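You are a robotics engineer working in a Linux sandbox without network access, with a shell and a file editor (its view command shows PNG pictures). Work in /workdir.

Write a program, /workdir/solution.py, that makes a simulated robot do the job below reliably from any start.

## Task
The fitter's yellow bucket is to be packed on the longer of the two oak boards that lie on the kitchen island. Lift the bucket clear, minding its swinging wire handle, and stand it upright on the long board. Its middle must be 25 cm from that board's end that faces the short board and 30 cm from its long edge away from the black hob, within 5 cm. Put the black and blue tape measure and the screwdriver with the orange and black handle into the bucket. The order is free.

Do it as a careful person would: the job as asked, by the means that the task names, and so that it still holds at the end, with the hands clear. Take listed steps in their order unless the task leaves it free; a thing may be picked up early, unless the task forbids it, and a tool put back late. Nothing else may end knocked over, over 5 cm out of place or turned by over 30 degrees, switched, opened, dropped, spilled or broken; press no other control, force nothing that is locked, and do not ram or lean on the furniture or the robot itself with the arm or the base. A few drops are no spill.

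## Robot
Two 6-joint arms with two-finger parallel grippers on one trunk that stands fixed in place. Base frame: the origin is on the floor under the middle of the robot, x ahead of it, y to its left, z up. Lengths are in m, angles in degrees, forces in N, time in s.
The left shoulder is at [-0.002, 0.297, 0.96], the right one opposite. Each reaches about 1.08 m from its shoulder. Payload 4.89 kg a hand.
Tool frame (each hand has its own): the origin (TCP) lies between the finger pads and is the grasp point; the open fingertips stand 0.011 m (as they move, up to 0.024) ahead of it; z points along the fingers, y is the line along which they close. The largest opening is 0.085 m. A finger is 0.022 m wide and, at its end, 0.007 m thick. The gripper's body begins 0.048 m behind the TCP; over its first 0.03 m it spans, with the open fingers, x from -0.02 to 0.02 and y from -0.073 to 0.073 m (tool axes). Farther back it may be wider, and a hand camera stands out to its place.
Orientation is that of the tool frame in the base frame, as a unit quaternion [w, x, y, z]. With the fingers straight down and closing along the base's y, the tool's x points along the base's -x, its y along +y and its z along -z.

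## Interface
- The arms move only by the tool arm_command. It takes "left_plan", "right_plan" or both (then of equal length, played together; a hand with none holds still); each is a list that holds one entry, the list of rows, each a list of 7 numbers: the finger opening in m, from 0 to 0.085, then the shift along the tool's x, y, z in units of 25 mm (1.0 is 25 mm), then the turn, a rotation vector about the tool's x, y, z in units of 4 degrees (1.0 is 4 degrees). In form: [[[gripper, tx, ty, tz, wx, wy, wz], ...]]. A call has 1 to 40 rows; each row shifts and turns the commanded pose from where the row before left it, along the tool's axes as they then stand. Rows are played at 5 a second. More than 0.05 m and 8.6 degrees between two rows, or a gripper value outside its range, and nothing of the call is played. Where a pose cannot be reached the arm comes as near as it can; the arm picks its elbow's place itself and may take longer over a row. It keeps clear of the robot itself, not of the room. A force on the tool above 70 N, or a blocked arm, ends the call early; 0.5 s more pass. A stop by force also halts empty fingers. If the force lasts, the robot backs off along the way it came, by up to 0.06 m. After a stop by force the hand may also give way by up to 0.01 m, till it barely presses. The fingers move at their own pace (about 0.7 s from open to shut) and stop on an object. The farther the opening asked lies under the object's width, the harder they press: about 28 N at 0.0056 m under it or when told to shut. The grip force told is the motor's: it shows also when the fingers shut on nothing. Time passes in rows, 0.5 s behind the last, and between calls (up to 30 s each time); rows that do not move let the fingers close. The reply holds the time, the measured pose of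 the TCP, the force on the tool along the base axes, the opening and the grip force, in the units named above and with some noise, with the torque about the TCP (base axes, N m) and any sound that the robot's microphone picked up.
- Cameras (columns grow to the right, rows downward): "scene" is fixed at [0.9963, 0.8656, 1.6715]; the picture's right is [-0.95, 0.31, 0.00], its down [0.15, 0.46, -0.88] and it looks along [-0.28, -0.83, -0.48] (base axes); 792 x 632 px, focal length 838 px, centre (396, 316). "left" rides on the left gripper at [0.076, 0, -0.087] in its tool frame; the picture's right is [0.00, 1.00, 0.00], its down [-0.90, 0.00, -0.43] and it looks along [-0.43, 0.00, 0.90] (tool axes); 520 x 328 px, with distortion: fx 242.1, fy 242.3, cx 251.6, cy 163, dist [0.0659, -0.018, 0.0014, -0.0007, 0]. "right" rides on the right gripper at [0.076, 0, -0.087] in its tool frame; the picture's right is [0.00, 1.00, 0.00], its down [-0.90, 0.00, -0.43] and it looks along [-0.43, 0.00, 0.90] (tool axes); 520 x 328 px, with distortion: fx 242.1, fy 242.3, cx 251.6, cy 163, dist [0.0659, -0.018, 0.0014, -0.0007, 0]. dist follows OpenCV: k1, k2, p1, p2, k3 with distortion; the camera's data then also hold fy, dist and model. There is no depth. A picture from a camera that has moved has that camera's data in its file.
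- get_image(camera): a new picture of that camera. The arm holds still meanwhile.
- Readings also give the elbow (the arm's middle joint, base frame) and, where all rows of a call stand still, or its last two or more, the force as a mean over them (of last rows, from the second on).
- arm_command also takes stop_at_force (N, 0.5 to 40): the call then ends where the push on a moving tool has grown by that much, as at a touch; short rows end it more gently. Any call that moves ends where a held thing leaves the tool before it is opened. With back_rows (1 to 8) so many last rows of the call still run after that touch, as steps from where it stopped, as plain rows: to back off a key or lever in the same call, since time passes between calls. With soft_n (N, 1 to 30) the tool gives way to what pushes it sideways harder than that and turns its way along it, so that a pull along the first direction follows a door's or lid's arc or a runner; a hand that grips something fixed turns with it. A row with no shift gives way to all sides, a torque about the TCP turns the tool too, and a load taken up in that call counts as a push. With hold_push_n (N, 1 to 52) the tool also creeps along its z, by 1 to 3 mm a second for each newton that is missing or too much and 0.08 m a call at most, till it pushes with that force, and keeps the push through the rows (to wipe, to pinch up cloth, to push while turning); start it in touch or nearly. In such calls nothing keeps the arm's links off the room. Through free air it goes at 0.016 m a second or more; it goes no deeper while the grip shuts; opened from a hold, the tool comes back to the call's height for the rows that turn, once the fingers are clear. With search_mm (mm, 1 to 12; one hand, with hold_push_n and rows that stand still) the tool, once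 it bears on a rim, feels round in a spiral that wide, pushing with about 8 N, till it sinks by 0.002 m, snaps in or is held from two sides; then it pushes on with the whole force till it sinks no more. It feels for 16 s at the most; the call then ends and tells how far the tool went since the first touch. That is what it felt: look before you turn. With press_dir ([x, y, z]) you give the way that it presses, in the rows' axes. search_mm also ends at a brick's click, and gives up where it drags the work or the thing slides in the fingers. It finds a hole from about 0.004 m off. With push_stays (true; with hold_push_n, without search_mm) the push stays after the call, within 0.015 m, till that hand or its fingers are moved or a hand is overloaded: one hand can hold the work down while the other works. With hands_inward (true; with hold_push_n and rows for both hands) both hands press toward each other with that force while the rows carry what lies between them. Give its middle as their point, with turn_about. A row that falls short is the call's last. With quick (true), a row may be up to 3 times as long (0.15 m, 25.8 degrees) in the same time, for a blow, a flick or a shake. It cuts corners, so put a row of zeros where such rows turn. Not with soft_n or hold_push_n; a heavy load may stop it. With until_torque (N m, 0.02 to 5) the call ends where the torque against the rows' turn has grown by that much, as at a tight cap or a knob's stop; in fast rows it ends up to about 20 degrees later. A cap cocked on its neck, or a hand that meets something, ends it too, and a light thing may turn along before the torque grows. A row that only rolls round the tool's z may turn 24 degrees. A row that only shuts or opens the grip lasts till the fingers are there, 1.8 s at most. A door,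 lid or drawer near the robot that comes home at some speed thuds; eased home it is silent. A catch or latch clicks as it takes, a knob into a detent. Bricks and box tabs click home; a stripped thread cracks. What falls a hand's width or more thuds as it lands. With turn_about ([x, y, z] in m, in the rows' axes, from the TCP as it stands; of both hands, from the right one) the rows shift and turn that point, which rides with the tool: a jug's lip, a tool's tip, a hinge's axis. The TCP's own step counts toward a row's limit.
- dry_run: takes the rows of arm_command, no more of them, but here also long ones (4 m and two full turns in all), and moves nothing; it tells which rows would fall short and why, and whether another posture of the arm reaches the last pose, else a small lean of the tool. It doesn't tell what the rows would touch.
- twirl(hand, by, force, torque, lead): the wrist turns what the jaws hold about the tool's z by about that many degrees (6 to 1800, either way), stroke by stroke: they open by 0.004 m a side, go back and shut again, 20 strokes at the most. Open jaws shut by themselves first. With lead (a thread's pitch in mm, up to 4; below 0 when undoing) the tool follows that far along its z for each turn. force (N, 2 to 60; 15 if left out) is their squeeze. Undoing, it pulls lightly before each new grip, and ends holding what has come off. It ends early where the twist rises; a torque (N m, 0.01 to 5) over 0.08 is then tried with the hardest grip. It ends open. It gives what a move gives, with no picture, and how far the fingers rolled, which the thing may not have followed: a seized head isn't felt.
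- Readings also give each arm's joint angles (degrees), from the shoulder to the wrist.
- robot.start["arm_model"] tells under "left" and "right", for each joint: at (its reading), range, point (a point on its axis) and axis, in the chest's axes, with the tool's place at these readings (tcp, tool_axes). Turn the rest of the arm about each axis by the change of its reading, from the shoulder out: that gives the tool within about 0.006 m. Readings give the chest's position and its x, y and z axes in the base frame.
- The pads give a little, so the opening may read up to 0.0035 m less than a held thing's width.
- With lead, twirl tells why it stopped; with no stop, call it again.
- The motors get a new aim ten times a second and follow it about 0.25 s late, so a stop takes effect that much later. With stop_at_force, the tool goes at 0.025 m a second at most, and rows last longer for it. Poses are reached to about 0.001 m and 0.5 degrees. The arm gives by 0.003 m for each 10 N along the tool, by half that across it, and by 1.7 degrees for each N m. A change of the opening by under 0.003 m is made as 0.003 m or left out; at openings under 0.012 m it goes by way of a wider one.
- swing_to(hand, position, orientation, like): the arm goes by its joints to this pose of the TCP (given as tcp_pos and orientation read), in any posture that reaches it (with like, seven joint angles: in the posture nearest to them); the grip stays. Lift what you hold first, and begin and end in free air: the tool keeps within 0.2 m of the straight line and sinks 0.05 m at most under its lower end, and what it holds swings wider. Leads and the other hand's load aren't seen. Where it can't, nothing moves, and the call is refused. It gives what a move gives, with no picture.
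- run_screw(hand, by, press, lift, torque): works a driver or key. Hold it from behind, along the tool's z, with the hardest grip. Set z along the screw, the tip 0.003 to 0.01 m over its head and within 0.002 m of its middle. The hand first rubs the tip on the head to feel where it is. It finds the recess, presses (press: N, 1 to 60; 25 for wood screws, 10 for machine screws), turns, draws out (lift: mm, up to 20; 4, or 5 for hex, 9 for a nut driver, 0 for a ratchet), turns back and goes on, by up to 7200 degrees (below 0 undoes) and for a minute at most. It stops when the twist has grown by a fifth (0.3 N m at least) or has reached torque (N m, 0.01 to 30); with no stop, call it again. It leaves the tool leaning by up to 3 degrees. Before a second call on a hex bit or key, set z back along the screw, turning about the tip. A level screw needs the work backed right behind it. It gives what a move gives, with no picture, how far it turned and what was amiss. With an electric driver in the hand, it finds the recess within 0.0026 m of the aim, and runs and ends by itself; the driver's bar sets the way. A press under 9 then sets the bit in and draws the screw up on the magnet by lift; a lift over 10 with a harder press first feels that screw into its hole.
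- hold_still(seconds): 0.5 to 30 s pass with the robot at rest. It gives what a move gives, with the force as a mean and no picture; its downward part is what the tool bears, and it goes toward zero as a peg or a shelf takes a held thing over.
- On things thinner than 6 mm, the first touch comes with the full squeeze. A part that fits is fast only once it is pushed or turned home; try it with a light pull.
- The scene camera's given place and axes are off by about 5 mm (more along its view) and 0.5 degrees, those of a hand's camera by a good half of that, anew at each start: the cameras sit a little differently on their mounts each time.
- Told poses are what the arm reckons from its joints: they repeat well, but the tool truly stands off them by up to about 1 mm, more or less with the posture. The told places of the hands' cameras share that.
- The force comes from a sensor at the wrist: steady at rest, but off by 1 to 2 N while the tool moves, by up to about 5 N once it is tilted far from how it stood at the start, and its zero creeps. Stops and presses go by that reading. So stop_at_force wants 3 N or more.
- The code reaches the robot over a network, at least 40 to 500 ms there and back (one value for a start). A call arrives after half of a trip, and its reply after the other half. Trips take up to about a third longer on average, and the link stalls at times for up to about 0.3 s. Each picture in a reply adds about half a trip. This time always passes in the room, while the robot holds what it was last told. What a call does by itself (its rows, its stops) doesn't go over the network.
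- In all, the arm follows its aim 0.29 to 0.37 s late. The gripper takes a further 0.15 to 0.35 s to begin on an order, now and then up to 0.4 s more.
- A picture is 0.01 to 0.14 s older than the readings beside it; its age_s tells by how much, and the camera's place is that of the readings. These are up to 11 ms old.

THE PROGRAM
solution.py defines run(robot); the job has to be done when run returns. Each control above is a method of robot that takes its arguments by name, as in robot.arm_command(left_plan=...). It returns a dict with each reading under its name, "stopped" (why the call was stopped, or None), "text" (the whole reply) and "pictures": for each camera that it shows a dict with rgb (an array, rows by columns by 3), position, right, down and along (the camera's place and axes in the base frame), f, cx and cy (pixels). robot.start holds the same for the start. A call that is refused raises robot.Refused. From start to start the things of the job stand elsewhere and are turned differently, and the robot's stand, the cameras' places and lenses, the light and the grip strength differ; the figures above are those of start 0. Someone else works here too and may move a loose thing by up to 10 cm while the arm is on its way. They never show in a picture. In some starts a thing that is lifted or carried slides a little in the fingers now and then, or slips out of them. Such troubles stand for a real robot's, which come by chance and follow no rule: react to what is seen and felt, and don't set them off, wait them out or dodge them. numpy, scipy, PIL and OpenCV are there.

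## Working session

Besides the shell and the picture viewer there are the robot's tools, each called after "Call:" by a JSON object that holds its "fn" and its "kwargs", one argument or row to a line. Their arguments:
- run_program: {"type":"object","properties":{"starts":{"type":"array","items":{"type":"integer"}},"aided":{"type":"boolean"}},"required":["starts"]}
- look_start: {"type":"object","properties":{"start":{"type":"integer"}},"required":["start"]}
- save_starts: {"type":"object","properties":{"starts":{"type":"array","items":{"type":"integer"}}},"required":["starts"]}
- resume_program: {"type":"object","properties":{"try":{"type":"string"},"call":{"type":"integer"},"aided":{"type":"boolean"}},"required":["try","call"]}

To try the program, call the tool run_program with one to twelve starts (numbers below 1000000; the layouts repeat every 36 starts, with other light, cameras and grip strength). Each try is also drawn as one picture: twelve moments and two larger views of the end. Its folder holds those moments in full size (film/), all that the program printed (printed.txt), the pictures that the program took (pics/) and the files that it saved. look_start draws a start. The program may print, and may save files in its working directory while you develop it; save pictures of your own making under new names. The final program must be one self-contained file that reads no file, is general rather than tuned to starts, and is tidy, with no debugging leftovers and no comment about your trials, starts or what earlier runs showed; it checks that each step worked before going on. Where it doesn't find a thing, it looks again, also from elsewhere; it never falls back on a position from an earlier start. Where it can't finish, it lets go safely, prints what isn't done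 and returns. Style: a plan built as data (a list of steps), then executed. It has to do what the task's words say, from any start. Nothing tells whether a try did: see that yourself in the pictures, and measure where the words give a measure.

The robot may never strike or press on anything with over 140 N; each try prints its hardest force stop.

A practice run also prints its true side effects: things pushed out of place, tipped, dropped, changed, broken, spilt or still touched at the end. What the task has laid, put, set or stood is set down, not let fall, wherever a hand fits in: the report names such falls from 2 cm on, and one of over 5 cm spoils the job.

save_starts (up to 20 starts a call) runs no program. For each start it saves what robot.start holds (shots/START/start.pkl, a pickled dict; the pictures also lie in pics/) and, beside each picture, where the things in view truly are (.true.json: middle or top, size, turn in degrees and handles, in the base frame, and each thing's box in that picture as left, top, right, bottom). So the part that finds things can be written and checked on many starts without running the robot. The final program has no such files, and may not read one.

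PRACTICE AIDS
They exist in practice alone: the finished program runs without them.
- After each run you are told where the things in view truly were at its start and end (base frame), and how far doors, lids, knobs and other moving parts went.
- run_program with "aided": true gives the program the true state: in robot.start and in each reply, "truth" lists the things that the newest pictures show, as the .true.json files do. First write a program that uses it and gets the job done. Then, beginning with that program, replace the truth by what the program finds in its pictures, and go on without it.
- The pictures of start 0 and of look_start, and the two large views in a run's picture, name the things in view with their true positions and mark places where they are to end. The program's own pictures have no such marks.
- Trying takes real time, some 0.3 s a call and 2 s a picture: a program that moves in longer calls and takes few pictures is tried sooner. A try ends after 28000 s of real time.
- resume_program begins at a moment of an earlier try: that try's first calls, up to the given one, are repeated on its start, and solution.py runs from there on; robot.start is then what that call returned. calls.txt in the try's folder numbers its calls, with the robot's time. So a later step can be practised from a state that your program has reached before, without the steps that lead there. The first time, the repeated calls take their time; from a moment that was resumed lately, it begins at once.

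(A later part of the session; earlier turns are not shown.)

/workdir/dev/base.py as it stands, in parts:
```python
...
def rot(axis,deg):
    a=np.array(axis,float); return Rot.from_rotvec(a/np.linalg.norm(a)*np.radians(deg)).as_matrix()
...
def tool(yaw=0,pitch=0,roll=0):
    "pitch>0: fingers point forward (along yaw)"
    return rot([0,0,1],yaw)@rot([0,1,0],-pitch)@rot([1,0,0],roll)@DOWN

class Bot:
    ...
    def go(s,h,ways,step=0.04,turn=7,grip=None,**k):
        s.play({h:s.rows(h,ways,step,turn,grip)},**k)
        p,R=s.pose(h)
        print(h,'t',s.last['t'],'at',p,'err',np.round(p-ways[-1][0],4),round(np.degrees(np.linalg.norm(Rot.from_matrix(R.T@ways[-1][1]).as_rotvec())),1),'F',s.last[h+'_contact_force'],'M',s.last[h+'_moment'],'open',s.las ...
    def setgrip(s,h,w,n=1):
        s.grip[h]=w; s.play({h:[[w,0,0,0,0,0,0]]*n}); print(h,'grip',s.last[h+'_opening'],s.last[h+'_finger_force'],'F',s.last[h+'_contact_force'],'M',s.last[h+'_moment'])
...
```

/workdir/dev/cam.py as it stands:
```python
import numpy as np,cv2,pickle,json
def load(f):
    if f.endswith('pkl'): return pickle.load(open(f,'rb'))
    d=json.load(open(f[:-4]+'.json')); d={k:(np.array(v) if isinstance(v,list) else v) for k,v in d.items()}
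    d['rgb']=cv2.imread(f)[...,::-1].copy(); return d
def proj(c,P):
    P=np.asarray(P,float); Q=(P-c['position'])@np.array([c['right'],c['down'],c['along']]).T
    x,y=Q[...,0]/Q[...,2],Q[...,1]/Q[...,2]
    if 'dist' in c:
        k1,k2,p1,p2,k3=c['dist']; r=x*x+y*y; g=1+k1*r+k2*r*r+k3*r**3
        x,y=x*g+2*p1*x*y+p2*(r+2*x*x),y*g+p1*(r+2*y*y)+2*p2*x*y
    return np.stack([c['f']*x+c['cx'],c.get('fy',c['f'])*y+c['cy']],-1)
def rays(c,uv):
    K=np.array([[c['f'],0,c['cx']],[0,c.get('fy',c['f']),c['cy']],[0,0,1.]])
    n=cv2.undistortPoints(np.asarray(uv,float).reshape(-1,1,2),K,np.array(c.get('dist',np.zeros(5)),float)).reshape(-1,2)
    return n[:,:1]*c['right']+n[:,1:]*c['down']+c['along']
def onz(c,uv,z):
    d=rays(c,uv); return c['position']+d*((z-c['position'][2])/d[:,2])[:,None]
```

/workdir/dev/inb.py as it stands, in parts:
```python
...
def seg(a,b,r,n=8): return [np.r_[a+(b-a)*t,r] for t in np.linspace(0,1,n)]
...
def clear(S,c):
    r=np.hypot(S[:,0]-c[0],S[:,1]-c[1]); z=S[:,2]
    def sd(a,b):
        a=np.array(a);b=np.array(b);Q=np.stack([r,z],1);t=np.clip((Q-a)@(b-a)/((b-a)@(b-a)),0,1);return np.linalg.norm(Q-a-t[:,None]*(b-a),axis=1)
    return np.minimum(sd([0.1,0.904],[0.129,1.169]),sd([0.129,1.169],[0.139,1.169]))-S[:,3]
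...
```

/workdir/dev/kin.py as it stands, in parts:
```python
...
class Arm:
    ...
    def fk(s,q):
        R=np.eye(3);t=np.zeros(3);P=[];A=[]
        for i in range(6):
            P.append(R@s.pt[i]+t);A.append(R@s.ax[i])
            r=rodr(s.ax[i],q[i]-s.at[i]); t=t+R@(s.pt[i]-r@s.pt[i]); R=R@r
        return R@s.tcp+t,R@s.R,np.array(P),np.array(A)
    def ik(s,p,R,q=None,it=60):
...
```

Call:
{"fn": "resume_program", "kwargs": {
  "try": "runs/004_start1",
  "call": 15,
  "aided": true
}}

```text
start 1: the program ran to its end; ended at 60 s after 26 calls; force stops 0; side effects: none; picture: runs/005_start1/film.png
truly, at the start (base frame, m): bucket middle [0.85, 0.34, 1.036], turned 0.0 degrees; long oak board top [0.9, -0.466, 0.904], turned -90.0 degrees; tape measure middle [0.7, -0.12, 0.937], turned 161.0 degrees; cross screwdriver middle [0.716, -0.236, 0.919], turned -147.0 degrees
truly, at the end (base frame, m): bucket middle [0.949, 0.361, 1.036], turned -11.0 degrees; long oak board top [0.9, -0.466, 0.904], turned -90.0 degrees; tape measure middle [0.7, -0.12, 0.937], turned 161.0 degrees; cross screwdriver middle [0.716, -0.236, 0.919], turned -147.0 degrees; bucket handle middle [0.925, 0.231, 1.142], turned to 93.0 degrees (shut 93.0, open -93.0); short oak shelf board middle [0.918, 0.55, 0.895], turned -90.0 degrees
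truly, parts that move: bucket handle turns from 93 (shut) to -93 (open) degrees: 93 at the start, 93 to 93 on the way, 93 at the end
9 0.1 q [-14.9, 29.5, 0.0, 45.9, 77.5, 84.5, 20.3] pics []
    [('bucket', [0.929, 0.374, 1.036], -12.0, 0)]
STOPPED stopped in row 1 (left hand): the force on the tool changed by as much as was asked; the commanded pose now lies on the row's line, as far along as the tool got
left t 33.5 at [0.7749 0.4457 1.1851] err [-0.0001  0.0006  0.0073] 0.9 F [-1.0, 0.8, 2.4] M [-0.02, -0.15, 0.02] open 0.0505 0.4 q [-15.0, 28.9, 0.0, 48.0, 79.3, 83.8, 19.7] pics []
    [('bucket', [0.929, 0.374, 1.036], -12.0, 0)]
STOPPED stopped in row 2 (left hand): the force on the tool changed by as much as was asked; the commanded pose now lies on the row's line, as far along as the tool got
left t 34.8 at [0.7748 0.4453 1.1832] err [-0.0011  0.0015  0.0204] 0.6 F [0.1, -0.1, -0.8] M [0.02, 0.0, -0.04] open 0.0499 0.1 q [-14.9, 28.9, 0.0, 48.3, 79.6, 84.1, 19.9] pics []
    [('bucket', [0.933, 0.373, 1.036], -13.0, 0)]
STOPPED stopped in row 4 (left hand): the force on the tool changed by as much as was asked; the commanded pose now lies on the row's line, as far along as the tool got
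left t 37.5 at [0.777  0.4421 1.143 ] err [-0.0007  0.0009  0.01  ] 0.5 F [0.2, 0.3, -1.1] M [-0.05, 0.02, -0.01] open 0.0499 0.1 q [-14.5, 28.6, 0.0, 54.4, 84.7, 84.2, 20.7] pics []
    [('bucket', [0.94, 0.368, 1.036], -12.0, 0)]
left grip 0.0 13.3 F [0.1, 0.1, -1.3] M [-0.04, 0.0, 0.01]
    [('bucket', [0.94, 0.368, 1.036], -12.0, 0)]
left t 40.4 at [0.7778 0.4413 1.153 ] err [0.0001 0.0001 0.    ] 0.2 F [-0.4, 0.5, -1.3] M [-0.05, -0.06, 0.0] open 0.0 12.8 q [-14.4, 28.8, 0.0, 52.7, 83.5, 84.4, 20.8] pics []
    [('bucket', [0.94, 0.368, 1.036], -12.0, 0)]
left t 42.3 at [0.7778 0.4411 1.2031] err [ 0.0001 -0.0001  0.0001] 0.1 F [0.3, 0.3, -1.5] M [-0.06, 0.03, -0.02] open 0.0 12.9 q [-14.4, 30.8, 0.0, 42.2, 75.0, 84.4, 20.9] pics []
    [('bucket', [0.94, 0.368, 1.036], -12.0, 0)]
held [-0.1, -0.1, -1.3] [-0.01, -0.03, -0.02] 0.0
    [('bucket', [0.94, 0.368, 1.036], -12.0, 0)]
left t 56.7 at [0.7782 0.4409 1.1336] err [ 0.0005 -0.0003  0.0006] 0.5 F [-0.5, -0.2, -0.2] M [0.02, -0.06, 0.0] open 0.0 13.6 q [-14.2, 28.1, 0.0, 56.7, 87.4, 84.8, 21.0] pics []
    [('bucket', [0.94, 0.368, 1.036], -12.0, 0)]
left grip 0.0505 0.1 F [-0.5, 0.0, -0.3] M [0.01, -0.05, 0.0]
    [('bucket', [0.949, 0.361, 1.036], -11.0, 0)]
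left t 59.7 at [0.7725 0.4498 1.2228] err [0.0002 0.0008 0.0003] 0.4 F [-0.4, 0.1, -1.2] M [-0.03, -0.06, 0.03] open 0.0505 0.1 q [-15.2, 31.1, 0.0, 38.6, 71.7, 84.4, 19.6] pics []
```

```bash
cd /workdir; head -6 runs/005_start1/printed.txt | cut -c1-200
```

```text
    [('bucket', [0.842, 0.333, 1.036], -5.0, 0)]
left t 30.0 at [0.7723 0.4488 1.2233] err [-0.     -0.0002  0.0008] 0.1 F [-0.1, 0.0, -0.5] M [0.02, -0.02, 0.0] open 0.0499 0.0 q [-15.1, 31.0, 0.0, 38.7, 71.8, 84.5, 20.1] pics []
    [('bucket', [0.842, 0.333, 1.036], -5.0, 0)]
left t 31.9 at [0.774  0.4471 1.1921] err [-0.0001  0.0007 -0.0006] 0.1 F [-0.3, 0.2, -0.5] M [-0.04, -0.03, -0.01] open 0.0499 0.1 q [-14.9, 29.5, 0.0, 45.9, 77.5, 84.5, 20.3] pics []
    [('bucket', [0.929, 0.374, 1.036], -12.0, 0)]
STOPPED stopped in row 1 (left hand): the force on the tool changed by as much as was asked; the commanded pose now lies on the row's line, as far along as the tool got
```

```bash
cd /workdir; cat dev/base.py > solution.py; cat >> solution.py <<'E'
def pinch(c,ang,depth,lean,zt=1.169):
    u=rot([0,0,1],ang)@[1,0,0]
    r=0.132-0.11*depth
    R=rot(np.cross([0,0,-1],-u),lean)@tool(ang-90)
    return np.r_[c,zt-depth]+r*u,R
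def truth(robot):
    r=robot.get_image(camera='left')
    t=[t for t in r['truth'] if 'bucket'==t['name']][0]
    print('   ',t['centre'],t['yaw'],t['tilt'],t['foot_top_z']); return np.array(t['centre'][:2])
def run(robot):
    b=Bot(robot)
    c=truth(robot)
    for ang,depth,lean in ((125,0.036,6),(125,0.024,6),(165,0.036,0)):
      print('=====',ang,depth,lean)
      for k in range(3):
        p,R=pinch(c,ang,depth,lean)
        b.go('left',[(p-R[:,2]*0.09,R)],grip=0.06)
        b.go('left',[(p-R[:,2]*0.06,R)],grip=0.06)
        c2=truth(robot)
        if np.linalg.norm(c2-c)<0.005: break
        c=c2
      b.go('left',[(p,R)],step=0.015,stop_at_force=8)
      b.setgrip('left',0.0,2); truth(robot)
      b.go('left',[(p+[0,0,0.07],R)],step=0.01); truth(robot)
      b.last=robot.hold_still(seconds=10); print('held',b.last['left_contact_force'],b.last['left_moment'],b.last['left_opening']); truth(robot)
      b.go('left',[(p,R)],step=0.01,stop_at_force=8); truth(robot)
      b.setgrip('left',0.06,2); c=truth(robot)
      b.go('left',[(p-R[:,2]*0.09,R)])
E
```

```text
(no output)
```

Call:
{"fn": "run_program", "kwargs": {
  "starts": [2],
  "aided": true
}}

```text
start 2: the program ran to its end; ended at 98 s after 49 calls; force stops 0; side effects: none; picture: runs/006_start2/film.png
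truly, at the start (base frame, m): bucket middle [0.8, 0.34, 1.036], turned 0.0 degrees; long oak board top [0.85, -0.466, 0.904], turned -90.0 degrees; tape measure middle [0.74, 0.02, 0.937], turned 96.0 degrees; cross screwdriver middle [0.626, -0.375, 0.919], turned 43.0 degrees
truly, at the end (base frame, m): bucket middle [0.855, 0.362, 1.036], turned -19.0 degrees; long oak board top [0.85, -0.466, 0.904], turned -90.0 degrees; tape measure middle [0.74, 0.02, 0.937], turned 96.0 degrees; cross screwdriver middle [0.626, -0.375, 0.919], turned 43.0 degrees; bucket handle middle [0.812, 0.237, 1.142], turned to 93.0 degrees (shut 93.0, open -93.0); short oak shelf board middle [0.868, 0.55, 0.895], turned -90.0 degrees
truly, parts that move: bucket handle turns from 93 (shut) to -93 (open) degrees: 93 at the start, 92.5 to 93 on the way, 93 at the end
796, 0.334, 1.038] -5.0 1 [0.903, 1.174]
left grip 0.0609 0.1 F [0.0, -0.3, -0.6] M [0.06, -0.01, -0.04]
    [0.792, 0.34, 1.036] -5.0 0 [0.904, 1.169]
left t 64.4 at [0.7158 0.4439 1.2318] err [ 0.0014 -0.0028 -0.0027] 1.3 F [0.4, 0.4, -0.7] M [-0.07, 0.06, -0.05] open 0.0609 0.1 q [-15.5, 21.6, 0.0, 51.3, 74.6, 85.6, 19.4] pics []
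===== 165 0.036 0
left t 66.5 at [0.6675 0.3735 1.2238] err [-0.0008  0.0004  0.0008] 0.1 F [-0.2, 0.3, -0.9] M [-0.03, -0.03, -0.04] open 0.0609 0.0 q [-8.2, 15.7, 0.0, 60.0, 75.7, 90.2, 66.8] pics []
left t 67.6 at [0.6693 0.3725 1.1928] err [ 0.001  -0.0006 -0.0002] 0.2 F [-1.0, 0.7, 0.2] M [-0.11, -0.13, -0.03] open 0.0609 0.0 q [-8.2, 15.1, 0.0, 65.5, 80.4, 90.1, 66.8] pics []
    [0.865, 0.362, 1.036] -15.0 0 [0.904, 1.169]
left t 69.6 at [0.7402 0.3957 1.2231] err [-0.0011  0.0006  0.0001] 0.2 F [-0.4, 0.6, -0.7] M [-0.09, -0.05, -0.03] open 0.0609 0.0 q [-9.3, 27.8, 0.0, 43.0, 70.6, 90.1, 65.7] pics []
left t 70.8 at [0.7421 0.3952 1.1928] err [ 0.0008  0.0001 -0.0002] 0.2 F [-0.4, 0.2, -1.0] M [-0.05, -0.06, -0.02] open 0.0609 0.0 q [-9.2, 26.4, 0.0, 49.6, 76.0, 90.1, 65.8] pics []
    [0.865, 0.362, 1.036] -15.0 0 [0.904, 1.169]
left t 74.6 at [0.7412 0.3951 1.1329] err [-0.0001 -0.     -0.0001] 0.2 F [-0.5, -0.2, -0.1] M [0.02, -0.08, -0.02] open 0.0609 0.0 q [-9.2, 24.8, 0.0, 61.0, 85.7, 90.1, 65.7] pics []
left grip 0.022 40.1 F [0.8, 1.5, 1.7] M [-0.47, -1.15, 0.22]
    [0.87, 0.36, 1.037] -16.0 0 [0.903, 1.171]
left t 79.4 at [0.7431 0.3949 1.2001] err [ 0.0018 -0.0002 -0.0029] 2.5 F [0.0, 0.7, -5.2] M [0.11, 0.44, -0.02] open 0.0177 41.2 q [-8.8, 29.0, 0.0, 44.1, 70.8, 90.9, 66.3] pics []
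    [0.853, 0.362, 1.081] -18.0 11 [0.925, 1.238]
held [-0.4, -0.2, -5.1] [0.26, 0.4, -0.03] 0.0177
    [0.853, 0.362, 1.082] -17.0 10 [0.926, 1.239]
STOPPED stopped in row 6 (left hand): the force on the tool changed by as much as was asked; the commanded pose now lies on the row's line, as far along as the tool got
left t 94.0 at [0.7421 0.3954 1.1605] err [0.0008 0.0003 0.0275] 0.9 F [0.8, 0.5, -3.1] M [-0.01, 0.04, -0.04] open 0.0177 41.1 q [-9.4, 24.7, 0.0, 57.1, 82.6, 89.5, 65.6] pics []
    [0.859, 0.361, 1.049] -17.0 7 [0.899, 1.199]
left grip 0.06 0.0 F [-0.2, 0.1, 0.3] M [-0.02, 0.0, -0.04]
    [0.855, 0.362, 1.036] -19.0 0 [0.904, 1.169]
left t 98.0 at [0.7408 0.395  1.2229] err [-0.0005 -0.0001 -0.0001] 0.1 F [-0.3, 0.6, -0.9] M [-0.07, -0.04, -0.04] open 0.06 0.0 q [-9.3, 27.6, 0.0, 43.3, 71.0, 89.8, 65.7] pics []
```

```bash
cd /workdir; cat runs/006_start2/printed.txt | sed 's/ q \[.*//' | cut -c1-170 | head -30
```

```text
    [0.8, 0.34, 1.036] 0.0 0 [0.904, 1.169]
===== 125 0.036 6
left t 3.8 at [0.7215 0.4535 1.2227] err [0.0003 0.0009 0.0002] 0.4 F [-0.4, 0.3, -0.7] M [-0.07, -0.04, -0.03] open 0.0603 0.2
left t 4.9 at [0.7226 0.4487 1.1931] err [-0.0004 -0.0013  0.0004] 0.3 F [-0.4, 1.0, 0.7] M [-0.14, -0.04, -0.01] open 0.0603 0.1
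    [0.8, 0.34, 1.036] 0.0 0 [0.904, 1.169]
left t 8.6 at [0.7267 0.4463 1.1328] err [ 0.0001  0.0014 -0.0002] 0.3 F [0.1, 0.8, 0.2] M [-0.13, 0.02, 0.0] open 0.0603 0.0
left grip 0.0139 41.9 F [-0.4, 0.3, -0.2] M [-0.1, 0.0, 0.04]
    [0.793, 0.33, 1.037] -5.0 0 [0.904, 1.169]
left t 13.4 at [0.7274 0.444  1.2031] err [ 0.0008 -0.0009  0.0001] 0.6 F [-0.6, 0.5, -5.0] M [0.46, 0.18, -0.01] open 0.0139 41.3
    [0.793, 0.331, 1.101] -5.0 2 [0.962, 1.241]
held [-0.4, 0.4, -4.1] [0.47, 0.2, -0.01] 0.0139
    [0.793, 0.33, 1.102] -5.0 2 [0.965, 1.24]
left t 28.6 at [0.7269 0.4456 1.1348] err [0.0003 0.0007 0.0018] 1.2 F [0.6, 2.2, 2.8] M [-0.31, 0.33, 0.03] open 0.0139 41.8
    [0.795, 0.33, 1.038] -5.0 1 [0.903, 1.173]
left grip 0.06 0.1 F [-0.5, 0.2, -0.5] M [-0.05, -0.09, -0.01]
    [0.794, 0.333, 1.036] -6.0 0 [0.904, 1.169]
left t 33.5 at [0.7212 0.4497 1.2196] err [ 0.     -0.0029 -0.0029] 1.4 F [0.0, -0.3, -0.7] M [0.06, -0.01, -0.04] open 0.06 0.0
===== 125 0.024 6
left t 34.5 at [0.7148 0.4463 1.2353] err [ 0.0004 -0.0004  0.0008] 0.2 F [0.4, 1.0, -0.6] M [-0.13, 0.04, -0.03] open 0.06 0.0
left t 35.6 at [0.7157 0.4441 1.2048] err [-0.0005 -0.      0.0001] 0.3 F [0.1, 0.3, -0.4] M [-0.05, 0.03, -0.03] open 0.06 0.0
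    [0.794, 0.333, 1.036] -6.0 0 [0.904, 1.169]
left t 39.3 at [0.7199 0.4392 1.145 ] err [0.0001 0.0002 0.    ] 0.5 F [-0.6, 0.5, 0.2] M [-0.07, -0.08, 0.0] open 0.0597 0.1
left grip 0.0072 40.3 F [0.1, 0.0, 1.0] M [-0.69, -0.48, -0.11]
    [0.795, 0.332, 1.037] -6.0 0 [0.903, 1.171]
left t 44.3 at [0.7207 0.4383 1.2135] err [ 0.0009 -0.0007 -0.0015] 1.9 F [0.6, -0.2, -5.3] M [0.5, 0.35, -0.06] open 0.0067 40.8
    [0.79, 0.344, 1.092] -4.0 7 [0.938, 1.247]
held [-0.4, 0.7, -4.5] [0.39, 0.25, -0.03] 0.0067
    [0.79, 0.343, 1.092] -4.0 7 [0.938, 1.246]
left t 59.5 at [0.7199 0.4396 1.147 ] err [0.0001 0.0006 0.002 ] 1.8 F [0.2, 1.5, 0.9] M [-0.21, -0.31, 0.18] open 0.0067 40.8
    [0.796, 0.334, 1.038] -5.0 1 [0.903, 1.174]
```

```bash
cd /workdir; sed -i "s/^        print(h,'t'/        if s.loud: print(h,'t'/; s/; print(h,'grip'.*//; s/s.n=0/s.n=0; s.loud=False/" dev/base.py; cat dev/base.py > solution.py; cat >> solution.py <<'E'
def pinch(c,ang,depth,lean,zt=1.169):
    u=rot([0,0,1],ang)@[1,0,0]
    r=0.130-0.11*depth
    R=rot(np.cross([0,0,-1],-u),lean)@tool(ang-90)
    return np.r_[c,zt-depth]+r*u,R
def truth(robot):
    r=robot.get_image(camera='left')
    t=[t for t in r['truth'] if 'bucket'==t['name']][0]
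    return t
def run(robot):
    b=Bot(robot)
    for ang,depth,lean in ((130,0.036,6),(130,0.031,6),(130,0.041,6),(130,0.045,6),(130,0.038,0),(130,0.038,12),(110,0.038,6),(120,0.038,6),(140,0.038,6),(150,0.038,6),(160,0.038,6),(168,0.038,6)):
      t=truth(robot)
      for k in range(3):
        c=np.array(t['centre'][:2]); y=t['yaw']
        p,R=pinch(c,ang+y,depth,lean)
        b.go('left',[(p-R[:,2]*0.075,R)],grip=0.06)
        t=truth(robot)
        if np.linalg.norm(t['centre'][:2]-c)<0.005: break
      b.go('left',[(p,R)],step=0.015,stop_at_force=8)
      b.setgrip('left',0.0,2); t1=truth(robot); m=b.last['left_moment']; f=b.last['left_contact_force']
      b.go('left',[(p+[0,0,0.05],R)],step=0.01); t2=truth(robot)
      print(ang,depth,lean,'closed: shift',np.round(rot([0,0,1],-ang-y)[:2,:2]@(t1['centre'][:2]-c),3),'turn',t1['yaw']-y,'F',f,'M',round(np.linalg.norm(m),2),'| up: tilt',t2['tilt'],t2['foot_top_z'],'open',b.last['left_opening'],b.last['left_finger_force'],t2['centre'],t2['yaw'])
      p,R=pinch([0.8,0.26],ang,depth,lean)
      b.go('left',[(p+[0,0,0.05],R)],step=0.015)
      b.go('left',[(p,R)],step=0.01,stop_at_force=6)
      b.setgrip('left',0.06,2)
      b.go('left',[(p-R[:,2]*0.09,R)])
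E
```

```text
(no output)
```

Call:
{"fn": "run_program", "kwargs": {
  "starts": [0],
  "aided": true
}}

```text
start 0: the program ran to its end; ended at 242 s after 144 calls; force stops 0; side effects: none; picture: runs/007_start0/film.png
truly, at the start (base frame, m): bucket middle [0.8, 0.24, 1.036], turned 0.0 degrees; long oak board top [0.85, -0.566, 0.904], turned -90.0 degrees; tape measure middle [0.757, -0.282, 0.937], turned -43.0 degrees; cross screwdriver middle [0.621, -0.429, 0.919], turned 171.0 degrees
truly, at the end (base frame, m): bucket middle [0.806, 0.257, 1.036], turned -2.0 degrees; long oak board top [0.85, -0.566, 0.904], turned -90.0 degrees; tape measure middle [0.757, -0.282, 0.937], turned -43.0 degrees; cross screwdriver middle [0.621, -0.429, 0.919], turned 171.0 degrees; bucket handle middle [0.801, 0.124, 1.142], turned to 93.0 degrees (shut 93.0, open -93.0); short oak shelf board middle [0.868, 0.45, 0.895], turned -90.0 degrees
truly, parts that move: bucket handle turns from 93 (shut) to -93 (open) degrees: 93 at the start, 93 to 93 on the way, 93 at the end
130 0.036 6 closed: shift [-0.006  0.   ] turn 0.0 F [-0.3, -0.1, 0.1] M 0.09 | up: tilt 2 [0.943, 1.222] open 0.0141 27.7 [0.803, 0.238, 1.082] 0.0
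130 0.031 6 closed: shift [-0.003 -0.   ] turn 0.0 F [0.1, -1.6, 0.8] M 0.62 | up: tilt 6 [0.918, 1.224] open 0.0065 27.7 [0.798, 0.264, 1.071] 0.0
STOPPED stopped in row 5 (left hand): the force on the tool changed by as much as was asked; the commanded pose now lies on the row's line, as far along as the tool got
130 0.041 6 closed: shift [-0.006  0.   ] turn 0.0 F [-0.1, 0.6, 0.4] M 0.04 | up: tilt 2 [0.943, 1.222] open 0.0141 27.8 [0.804, 0.259, 1.082] 0.0
130 0.045 6 closed: shift [-0.006  0.   ] turn 0.0 F [-0.4, 0.5, 0.2] M 0.06 | up: tilt 2 [0.942, 1.221] open 0.0137 27.9 [0.806, 0.254, 1.082] 0.0
130 0.038 0 closed: shift [-0.004 -0.   ] turn 0.0 F [-0.5, 0.3, -0.1] M 0.17 | up: tilt 8 [0.91, 1.227] open 0.0141 27.8 [0.798, 0.262, 1.069] 0.0
STOPPED stopped in row 5 (left hand): the force on the tool changed by as much as was asked; the commanded pose now lies on the row's line, as far along as the tool got
130 0.038 12 closed: shift [-0.008 -0.001] turn 0.0 F [0.5, -0.5, -1.4] M 0.7 | up: tilt 3 [0.952, 1.238] open 0.0156 27.5 [0.81, 0.248, 1.095] 0.0
110 0.038 6 closed: shift [-0.006  0.   ] turn 0.0 F [-0.4, 0.2, 0.5] M 0.25 | up: tilt 2 [0.943, 1.22] open 0.0141 27.9 [0.807, 0.25, 1.082] 2.0
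120 0.038 6 closed: shift [-0.008  0.001] turn 0.0 F [0.4, 0.7, 0.4] M 0.15 | up: tilt 2 [0.941, 1.22] open 0.016 27.8 [0.804, 0.249, 1.081] -1.0
140 0.038 6 closed: shift [-0.007  0.   ] turn 0.0 F [-0.2, 0.1, 0.7] M 0.11 | up: tilt 2 [0.943, 1.223] open 0.016 27.9 [0.81, 0.253, 1.083] 1.0
150 0.038 6 closed: shift [-0.006  0.   ] turn 0.0 F [0.2, 0.0, 0.4] M 0.22 | up: tilt 2 [0.942, 1.221] open 0.0141 28.1 [0.809, 0.259, 1.082] 2.0
160 0.038 6 closed: shift [-0.007  0.001] turn 0.0 F [0.1, 0.4, 0.3] M 0.07 | up: tilt 2 [0.943, 1.22] open 0.016 27.8 [0.81, 0.258, 1.081] 1.0
168 0.038 6 closed: shift [-0.007  0.003] turn -2.0 F [0.8, 0.1, 0.1] M 0.22 | up: tilt 2 [0.945, 1.221] open 0.0141 27.3 [0.81, 0.255, 1.083] -2.0
```

```bash
cd /workdir; cat > dev/t.py <<'E'
import sys; sys.path.insert(0,'dev')
from cam import *
from kin import *
ims=[]
for i,h in ((14,'left'),(8,'left'),(10,'right')):
    st=pickle.load(open(f'shots/{i}/start.pkl','rb')); c=st['pictures']['scene']; S=4
    im=cv2.resize(c['rgb'][...,::-1],None,fx=S,fy=S,interpolation=cv2.INTER_CUBIC)
    im=(255*(im/255.)**0.6).astype(np.uint8)
    A=Arm(st,h); p,R,P,X=A.fk(A.at)
    for q,r in [(p,0.005),(p+R@[0.076,0,-0.087],0.02),(p-0.242*R[:,2],0.04),(P[4],0.04),(P[3],0.04),(p-0.12*R[:,2],0.04)]:
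        u=(proj(c,q)+.5)*S; cv2.circle(im,tuple(u.astype(int)),int(S*c['f']*r/((q-c['position'])@c['along'])),(0,0,255),1)
    m=(proj(c,p-0.13*R[:,2])+.5)*S
    ims.append(cv2.getRectSubPix(im,(520,640),(float(m[0]),float(m[1]))))
cv2.imwrite('dev/m.png',np.hstack(ims))
E
python3 dev/t.py
```

```text
(no output)
```

View /workdir/dev/m.png

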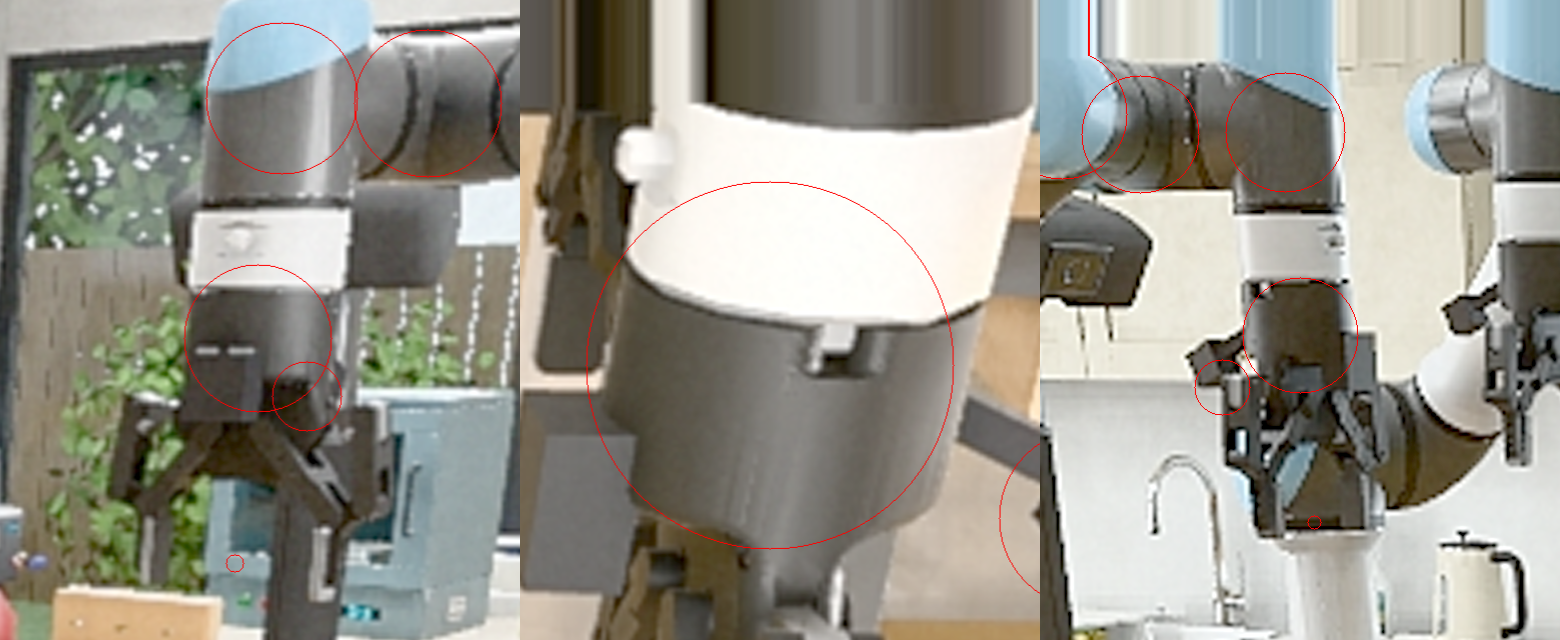

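```bash
cd /workdir; cat > dev/inb2.py <<'E'
import sys; sys.path.insert(0,'dev')
from inb import *
def sph(q,w=0.045):
    p,R,P,X=A.fk(q); w3=p-0.242*R[:,2]; w2=P[4]; w1=P[3]; el=P[2]
    u=(w2-w1)/np.linalg.norm(w2-w1); v=(w3-w2)/np.linalg.norm(w3-w2)
    parts=dict(fore=seg(el,w1,0.04,24),w1=seg(w1-0.02*u,w2,0.04),w2=seg(w2-0.02*v,w3,0.04),body=seg(w3,p-0.1*R[:,2],0.04),cam=[np.r_[p+R@[0.081,0,-0.097],0.03]],kn=seg(p+R@[0,-0.05,-0.065],p+R@[0,0.05,-0.065],0.022,3))
    return parts
c=np.array([0.705,-0.195]); az=np.degrees(np.arctan2(c[1]+0.42,c[0]-0.06))
for side in (1,-1):   # 1: camera on the butt side
  for g in (0.03,0.045):
    for z in (0.94,0.955):
      best=[]
      for al in range(-90,91,15):
        for th in (5,10,15,20,25):
          for ro in (-15,-8,0,8,15):
            d=rot([0,0,1],az+al)@[1,0,0]
            R=rot(d,ro)@tool(az+al,-th)
            if side<0: R=R@rot([0,0,1],180)
            p=np.r_[c,z]-g*d
            q,e=A.ik(p,R,np.radians([10,25,70,70,90,-al if side>0 else (-al+180 if al>0 else -al-180)]),20)
            if e>2e-3 or q[2]<np.radians(12): continue
            cl={k:round(float(clear(np.array(v),c).min()),3) for k,v in sph(q).items()}
            best.append((min(cl.values()),al,th,ro,cl))
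      best.sort(key=lambda t:-t[0]); print(side,g,z); 
      for b in best[:3]: print('    ',b)
E
time python3 dev/inb2.py
```

```text
1 0.03 0.94
     (-0.0, -15, 20, -15, {'fore': 0.004, 'w1': -0.0, 'w2': 0.009, 'body': 0.009, 'cam': 0.007, 'kn': 0.022})
     (-0.0, 0, 20, -15, {'fore': -0.0, 'w1': 0.0, 'w2': 0.007, 'body': 0.009, 'cam': 0.007, 'kn': 0.022})
     (-0.002, 15, 25, -8, {'fore': 0.001, 'w1': -0.002, 'w2': 0.009, 'body': 0.009, 'cam': 0.022, 'kn': 0.029})
1 0.03 0.955
     (0.009, -30, 20, -15, {'fore': 0.018, 'w1': 0.009, 'w2': 0.01, 'body': 0.01, 'cam': 0.009, 'kn': 0.024})
     (0.009, -15, 20, -15, {'fore': 0.017, 'w1': 0.012, 'w2': 0.01, 'body': 0.01, 'cam': 0.009, 'kn': 0.024})
     (0.009, 0, 20, -15, {'fore': 0.012, 'w1': 0.011, 'w2': 0.01, 'body': 0.01, 'cam': 0.009, 'kn': 0.024})
1 0.045 0.94
     (0.002, 0, 25, -15, {'fore': 0.002, 'w1': 0.003, 'w2': 0.006, 'body': 0.006, 'cam': 0.003, 'kn': 0.021})
     (-0.0, -15, 25, -15, {'fore': 0.005, 'w1': -0.0, 'w2': 0.006, 'body': 0.006, 'cam': 0.003, 'kn': 0.021})
     (-0.006, -30, 25, -15, {'fore': 0.004, 'w1': -0.006, 'w2': 0.006, 'body': 0.006, 'cam': 0.003, 'kn': 0.021})
1 0.045 0.955
     (0.008, -15, 25, 0, {'fore': 0.008, 'w1': 0.008, 'w2': 0.032, 'body': 0.032, 'cam': 0.011, 'kn': 0.037})
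     (0.007, -30, 25, -8, {'fore': 0.008, 'w1': 0.007, 'w2': 0.024, 'body': 0.024, 'cam': 0.009, 'kn': 0.029})
     (0.007, -15, 25, -8, {'fore': 0.012, 'w1': 0.007, 'w2': 0.024, 'body': 0.024, 'cam': 0.009, 'kn': 0.029})
-1 0.03 0.94
     (-0.001, -15, 20, -15, {'fore': 0.004, 'w1': -0.0, 'w2': 0.009, 'body': 0.009, 'cam': -0.001, 'kn': 0.022})
     (-0.005, -30, 15, -15, {'fore': 0.003, 'w1': -0.005, 'w2': 0.02, 'body': 0.02, 'cam': 0.006, 'kn': 0.021})
     (-0.005, -30, 20, -15, {'fore': 0.005, 'w1': -0.005, 'w2': 0.009, 'body': 0.009, 'cam': -0.001, 'kn': 0.022})
-1 0.03 0.955
     (0.007, -75, 5, -15, {'fore': 0.013, 'w1': 0.007, 'w2': 0.029, 'body': 0.029, 'cam': 0.021, 'kn': 0.019})
     (0.007, -75, 10, -15, {'fore': 0.008, 'w1': 0.007, 'w2': 0.028, 'body': 0.028, 'cam': 0.014, 'kn': 0.021})
     (0.007, -60, 5, -15, {'fore': 0.013, 'w1': 0.007, 'w2': 0.027, 'body': 0.029, 'cam': 0.021, 'kn': 0.019})
-1 0.045 0.94
     (-0.0, -15, 25, -15, {'fore': 0.005, 'w1': -0.0, 'w2': 0.006, 'body': 0.006, 'cam': 0.009, 'kn': 0.021})
     (-0.003, -15, 20, -15, {'fore': 0.003, 'w1': -0.003, 'w2': 0.018, 'body': 0.018, 'cam': 0.014, 'kn': 0.019})
     (-0.004, -60, 5, -15, {'fore': 0.001, 'w1': -0.004, 'w2': 0.007, 'body': 0.022, 'cam': 0.033, 'kn': 0.011})
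-1 0.045 0.955
     (0.01, -30, 20, -15, {'fore': 0.017, 'w1': 0.01, 'w2': 0.019, 'body': 0.019, 'cam': 0.016, 'kn': 0.02})
     (0.01, -15, 20, -15, {'fore': 0.015, 'w1': 0.01, 'w2': 0.019, 'body': 0.019, 'cam': 0.016, 'kn': 0.02})
     (0.009, -75, 5, -15, {'fore': 0.016, 'w1': 0.009, 'w2': 0.025, 'body': 0.025, 'cam': 0.035, 'kn': 0.013})
real	0m3.927s
user	0m4.060s
sys	0m0.052s
```

```bash
cd /workdir; cat > dev/t.py <<'E'
import sys; sys.path.insert(0,'dev')
from cam import *
xs=np.arange(0.3,1.1,0.004); ys=np.arange(0.3,-0.75,-0.004)
X,Y=np.meshgrid(xs,ys,indexing='ij'); P=np.stack([X,Y,X*0+0.904],-1)
ims=[]
for i in range(0,18):
    st=pickle.load(open(f'shots/{i}/start.pkl','rb')); row=[]
    for n in ('left','right'):
        c=st['pictures'][n]; uv=proj(c,P).astype(np.float32)
        row.append(cv2.remap(c['rgb'][...,::-1],uv[...,0],uv[...,1],cv2.INTER_LINEAR)[::-1])
    im=np.hstack(row); cv2.putText(im,str(i),(4,16),0,0.6,(255,0,255),2); ims.append(im)
cv2.imwrite('dev/m.png',np.vstack([np.hstack(ims[i:i+3]) for i in range(0,18,3)]))
E
python3 dev/t.py
```

```text
(no output)
```

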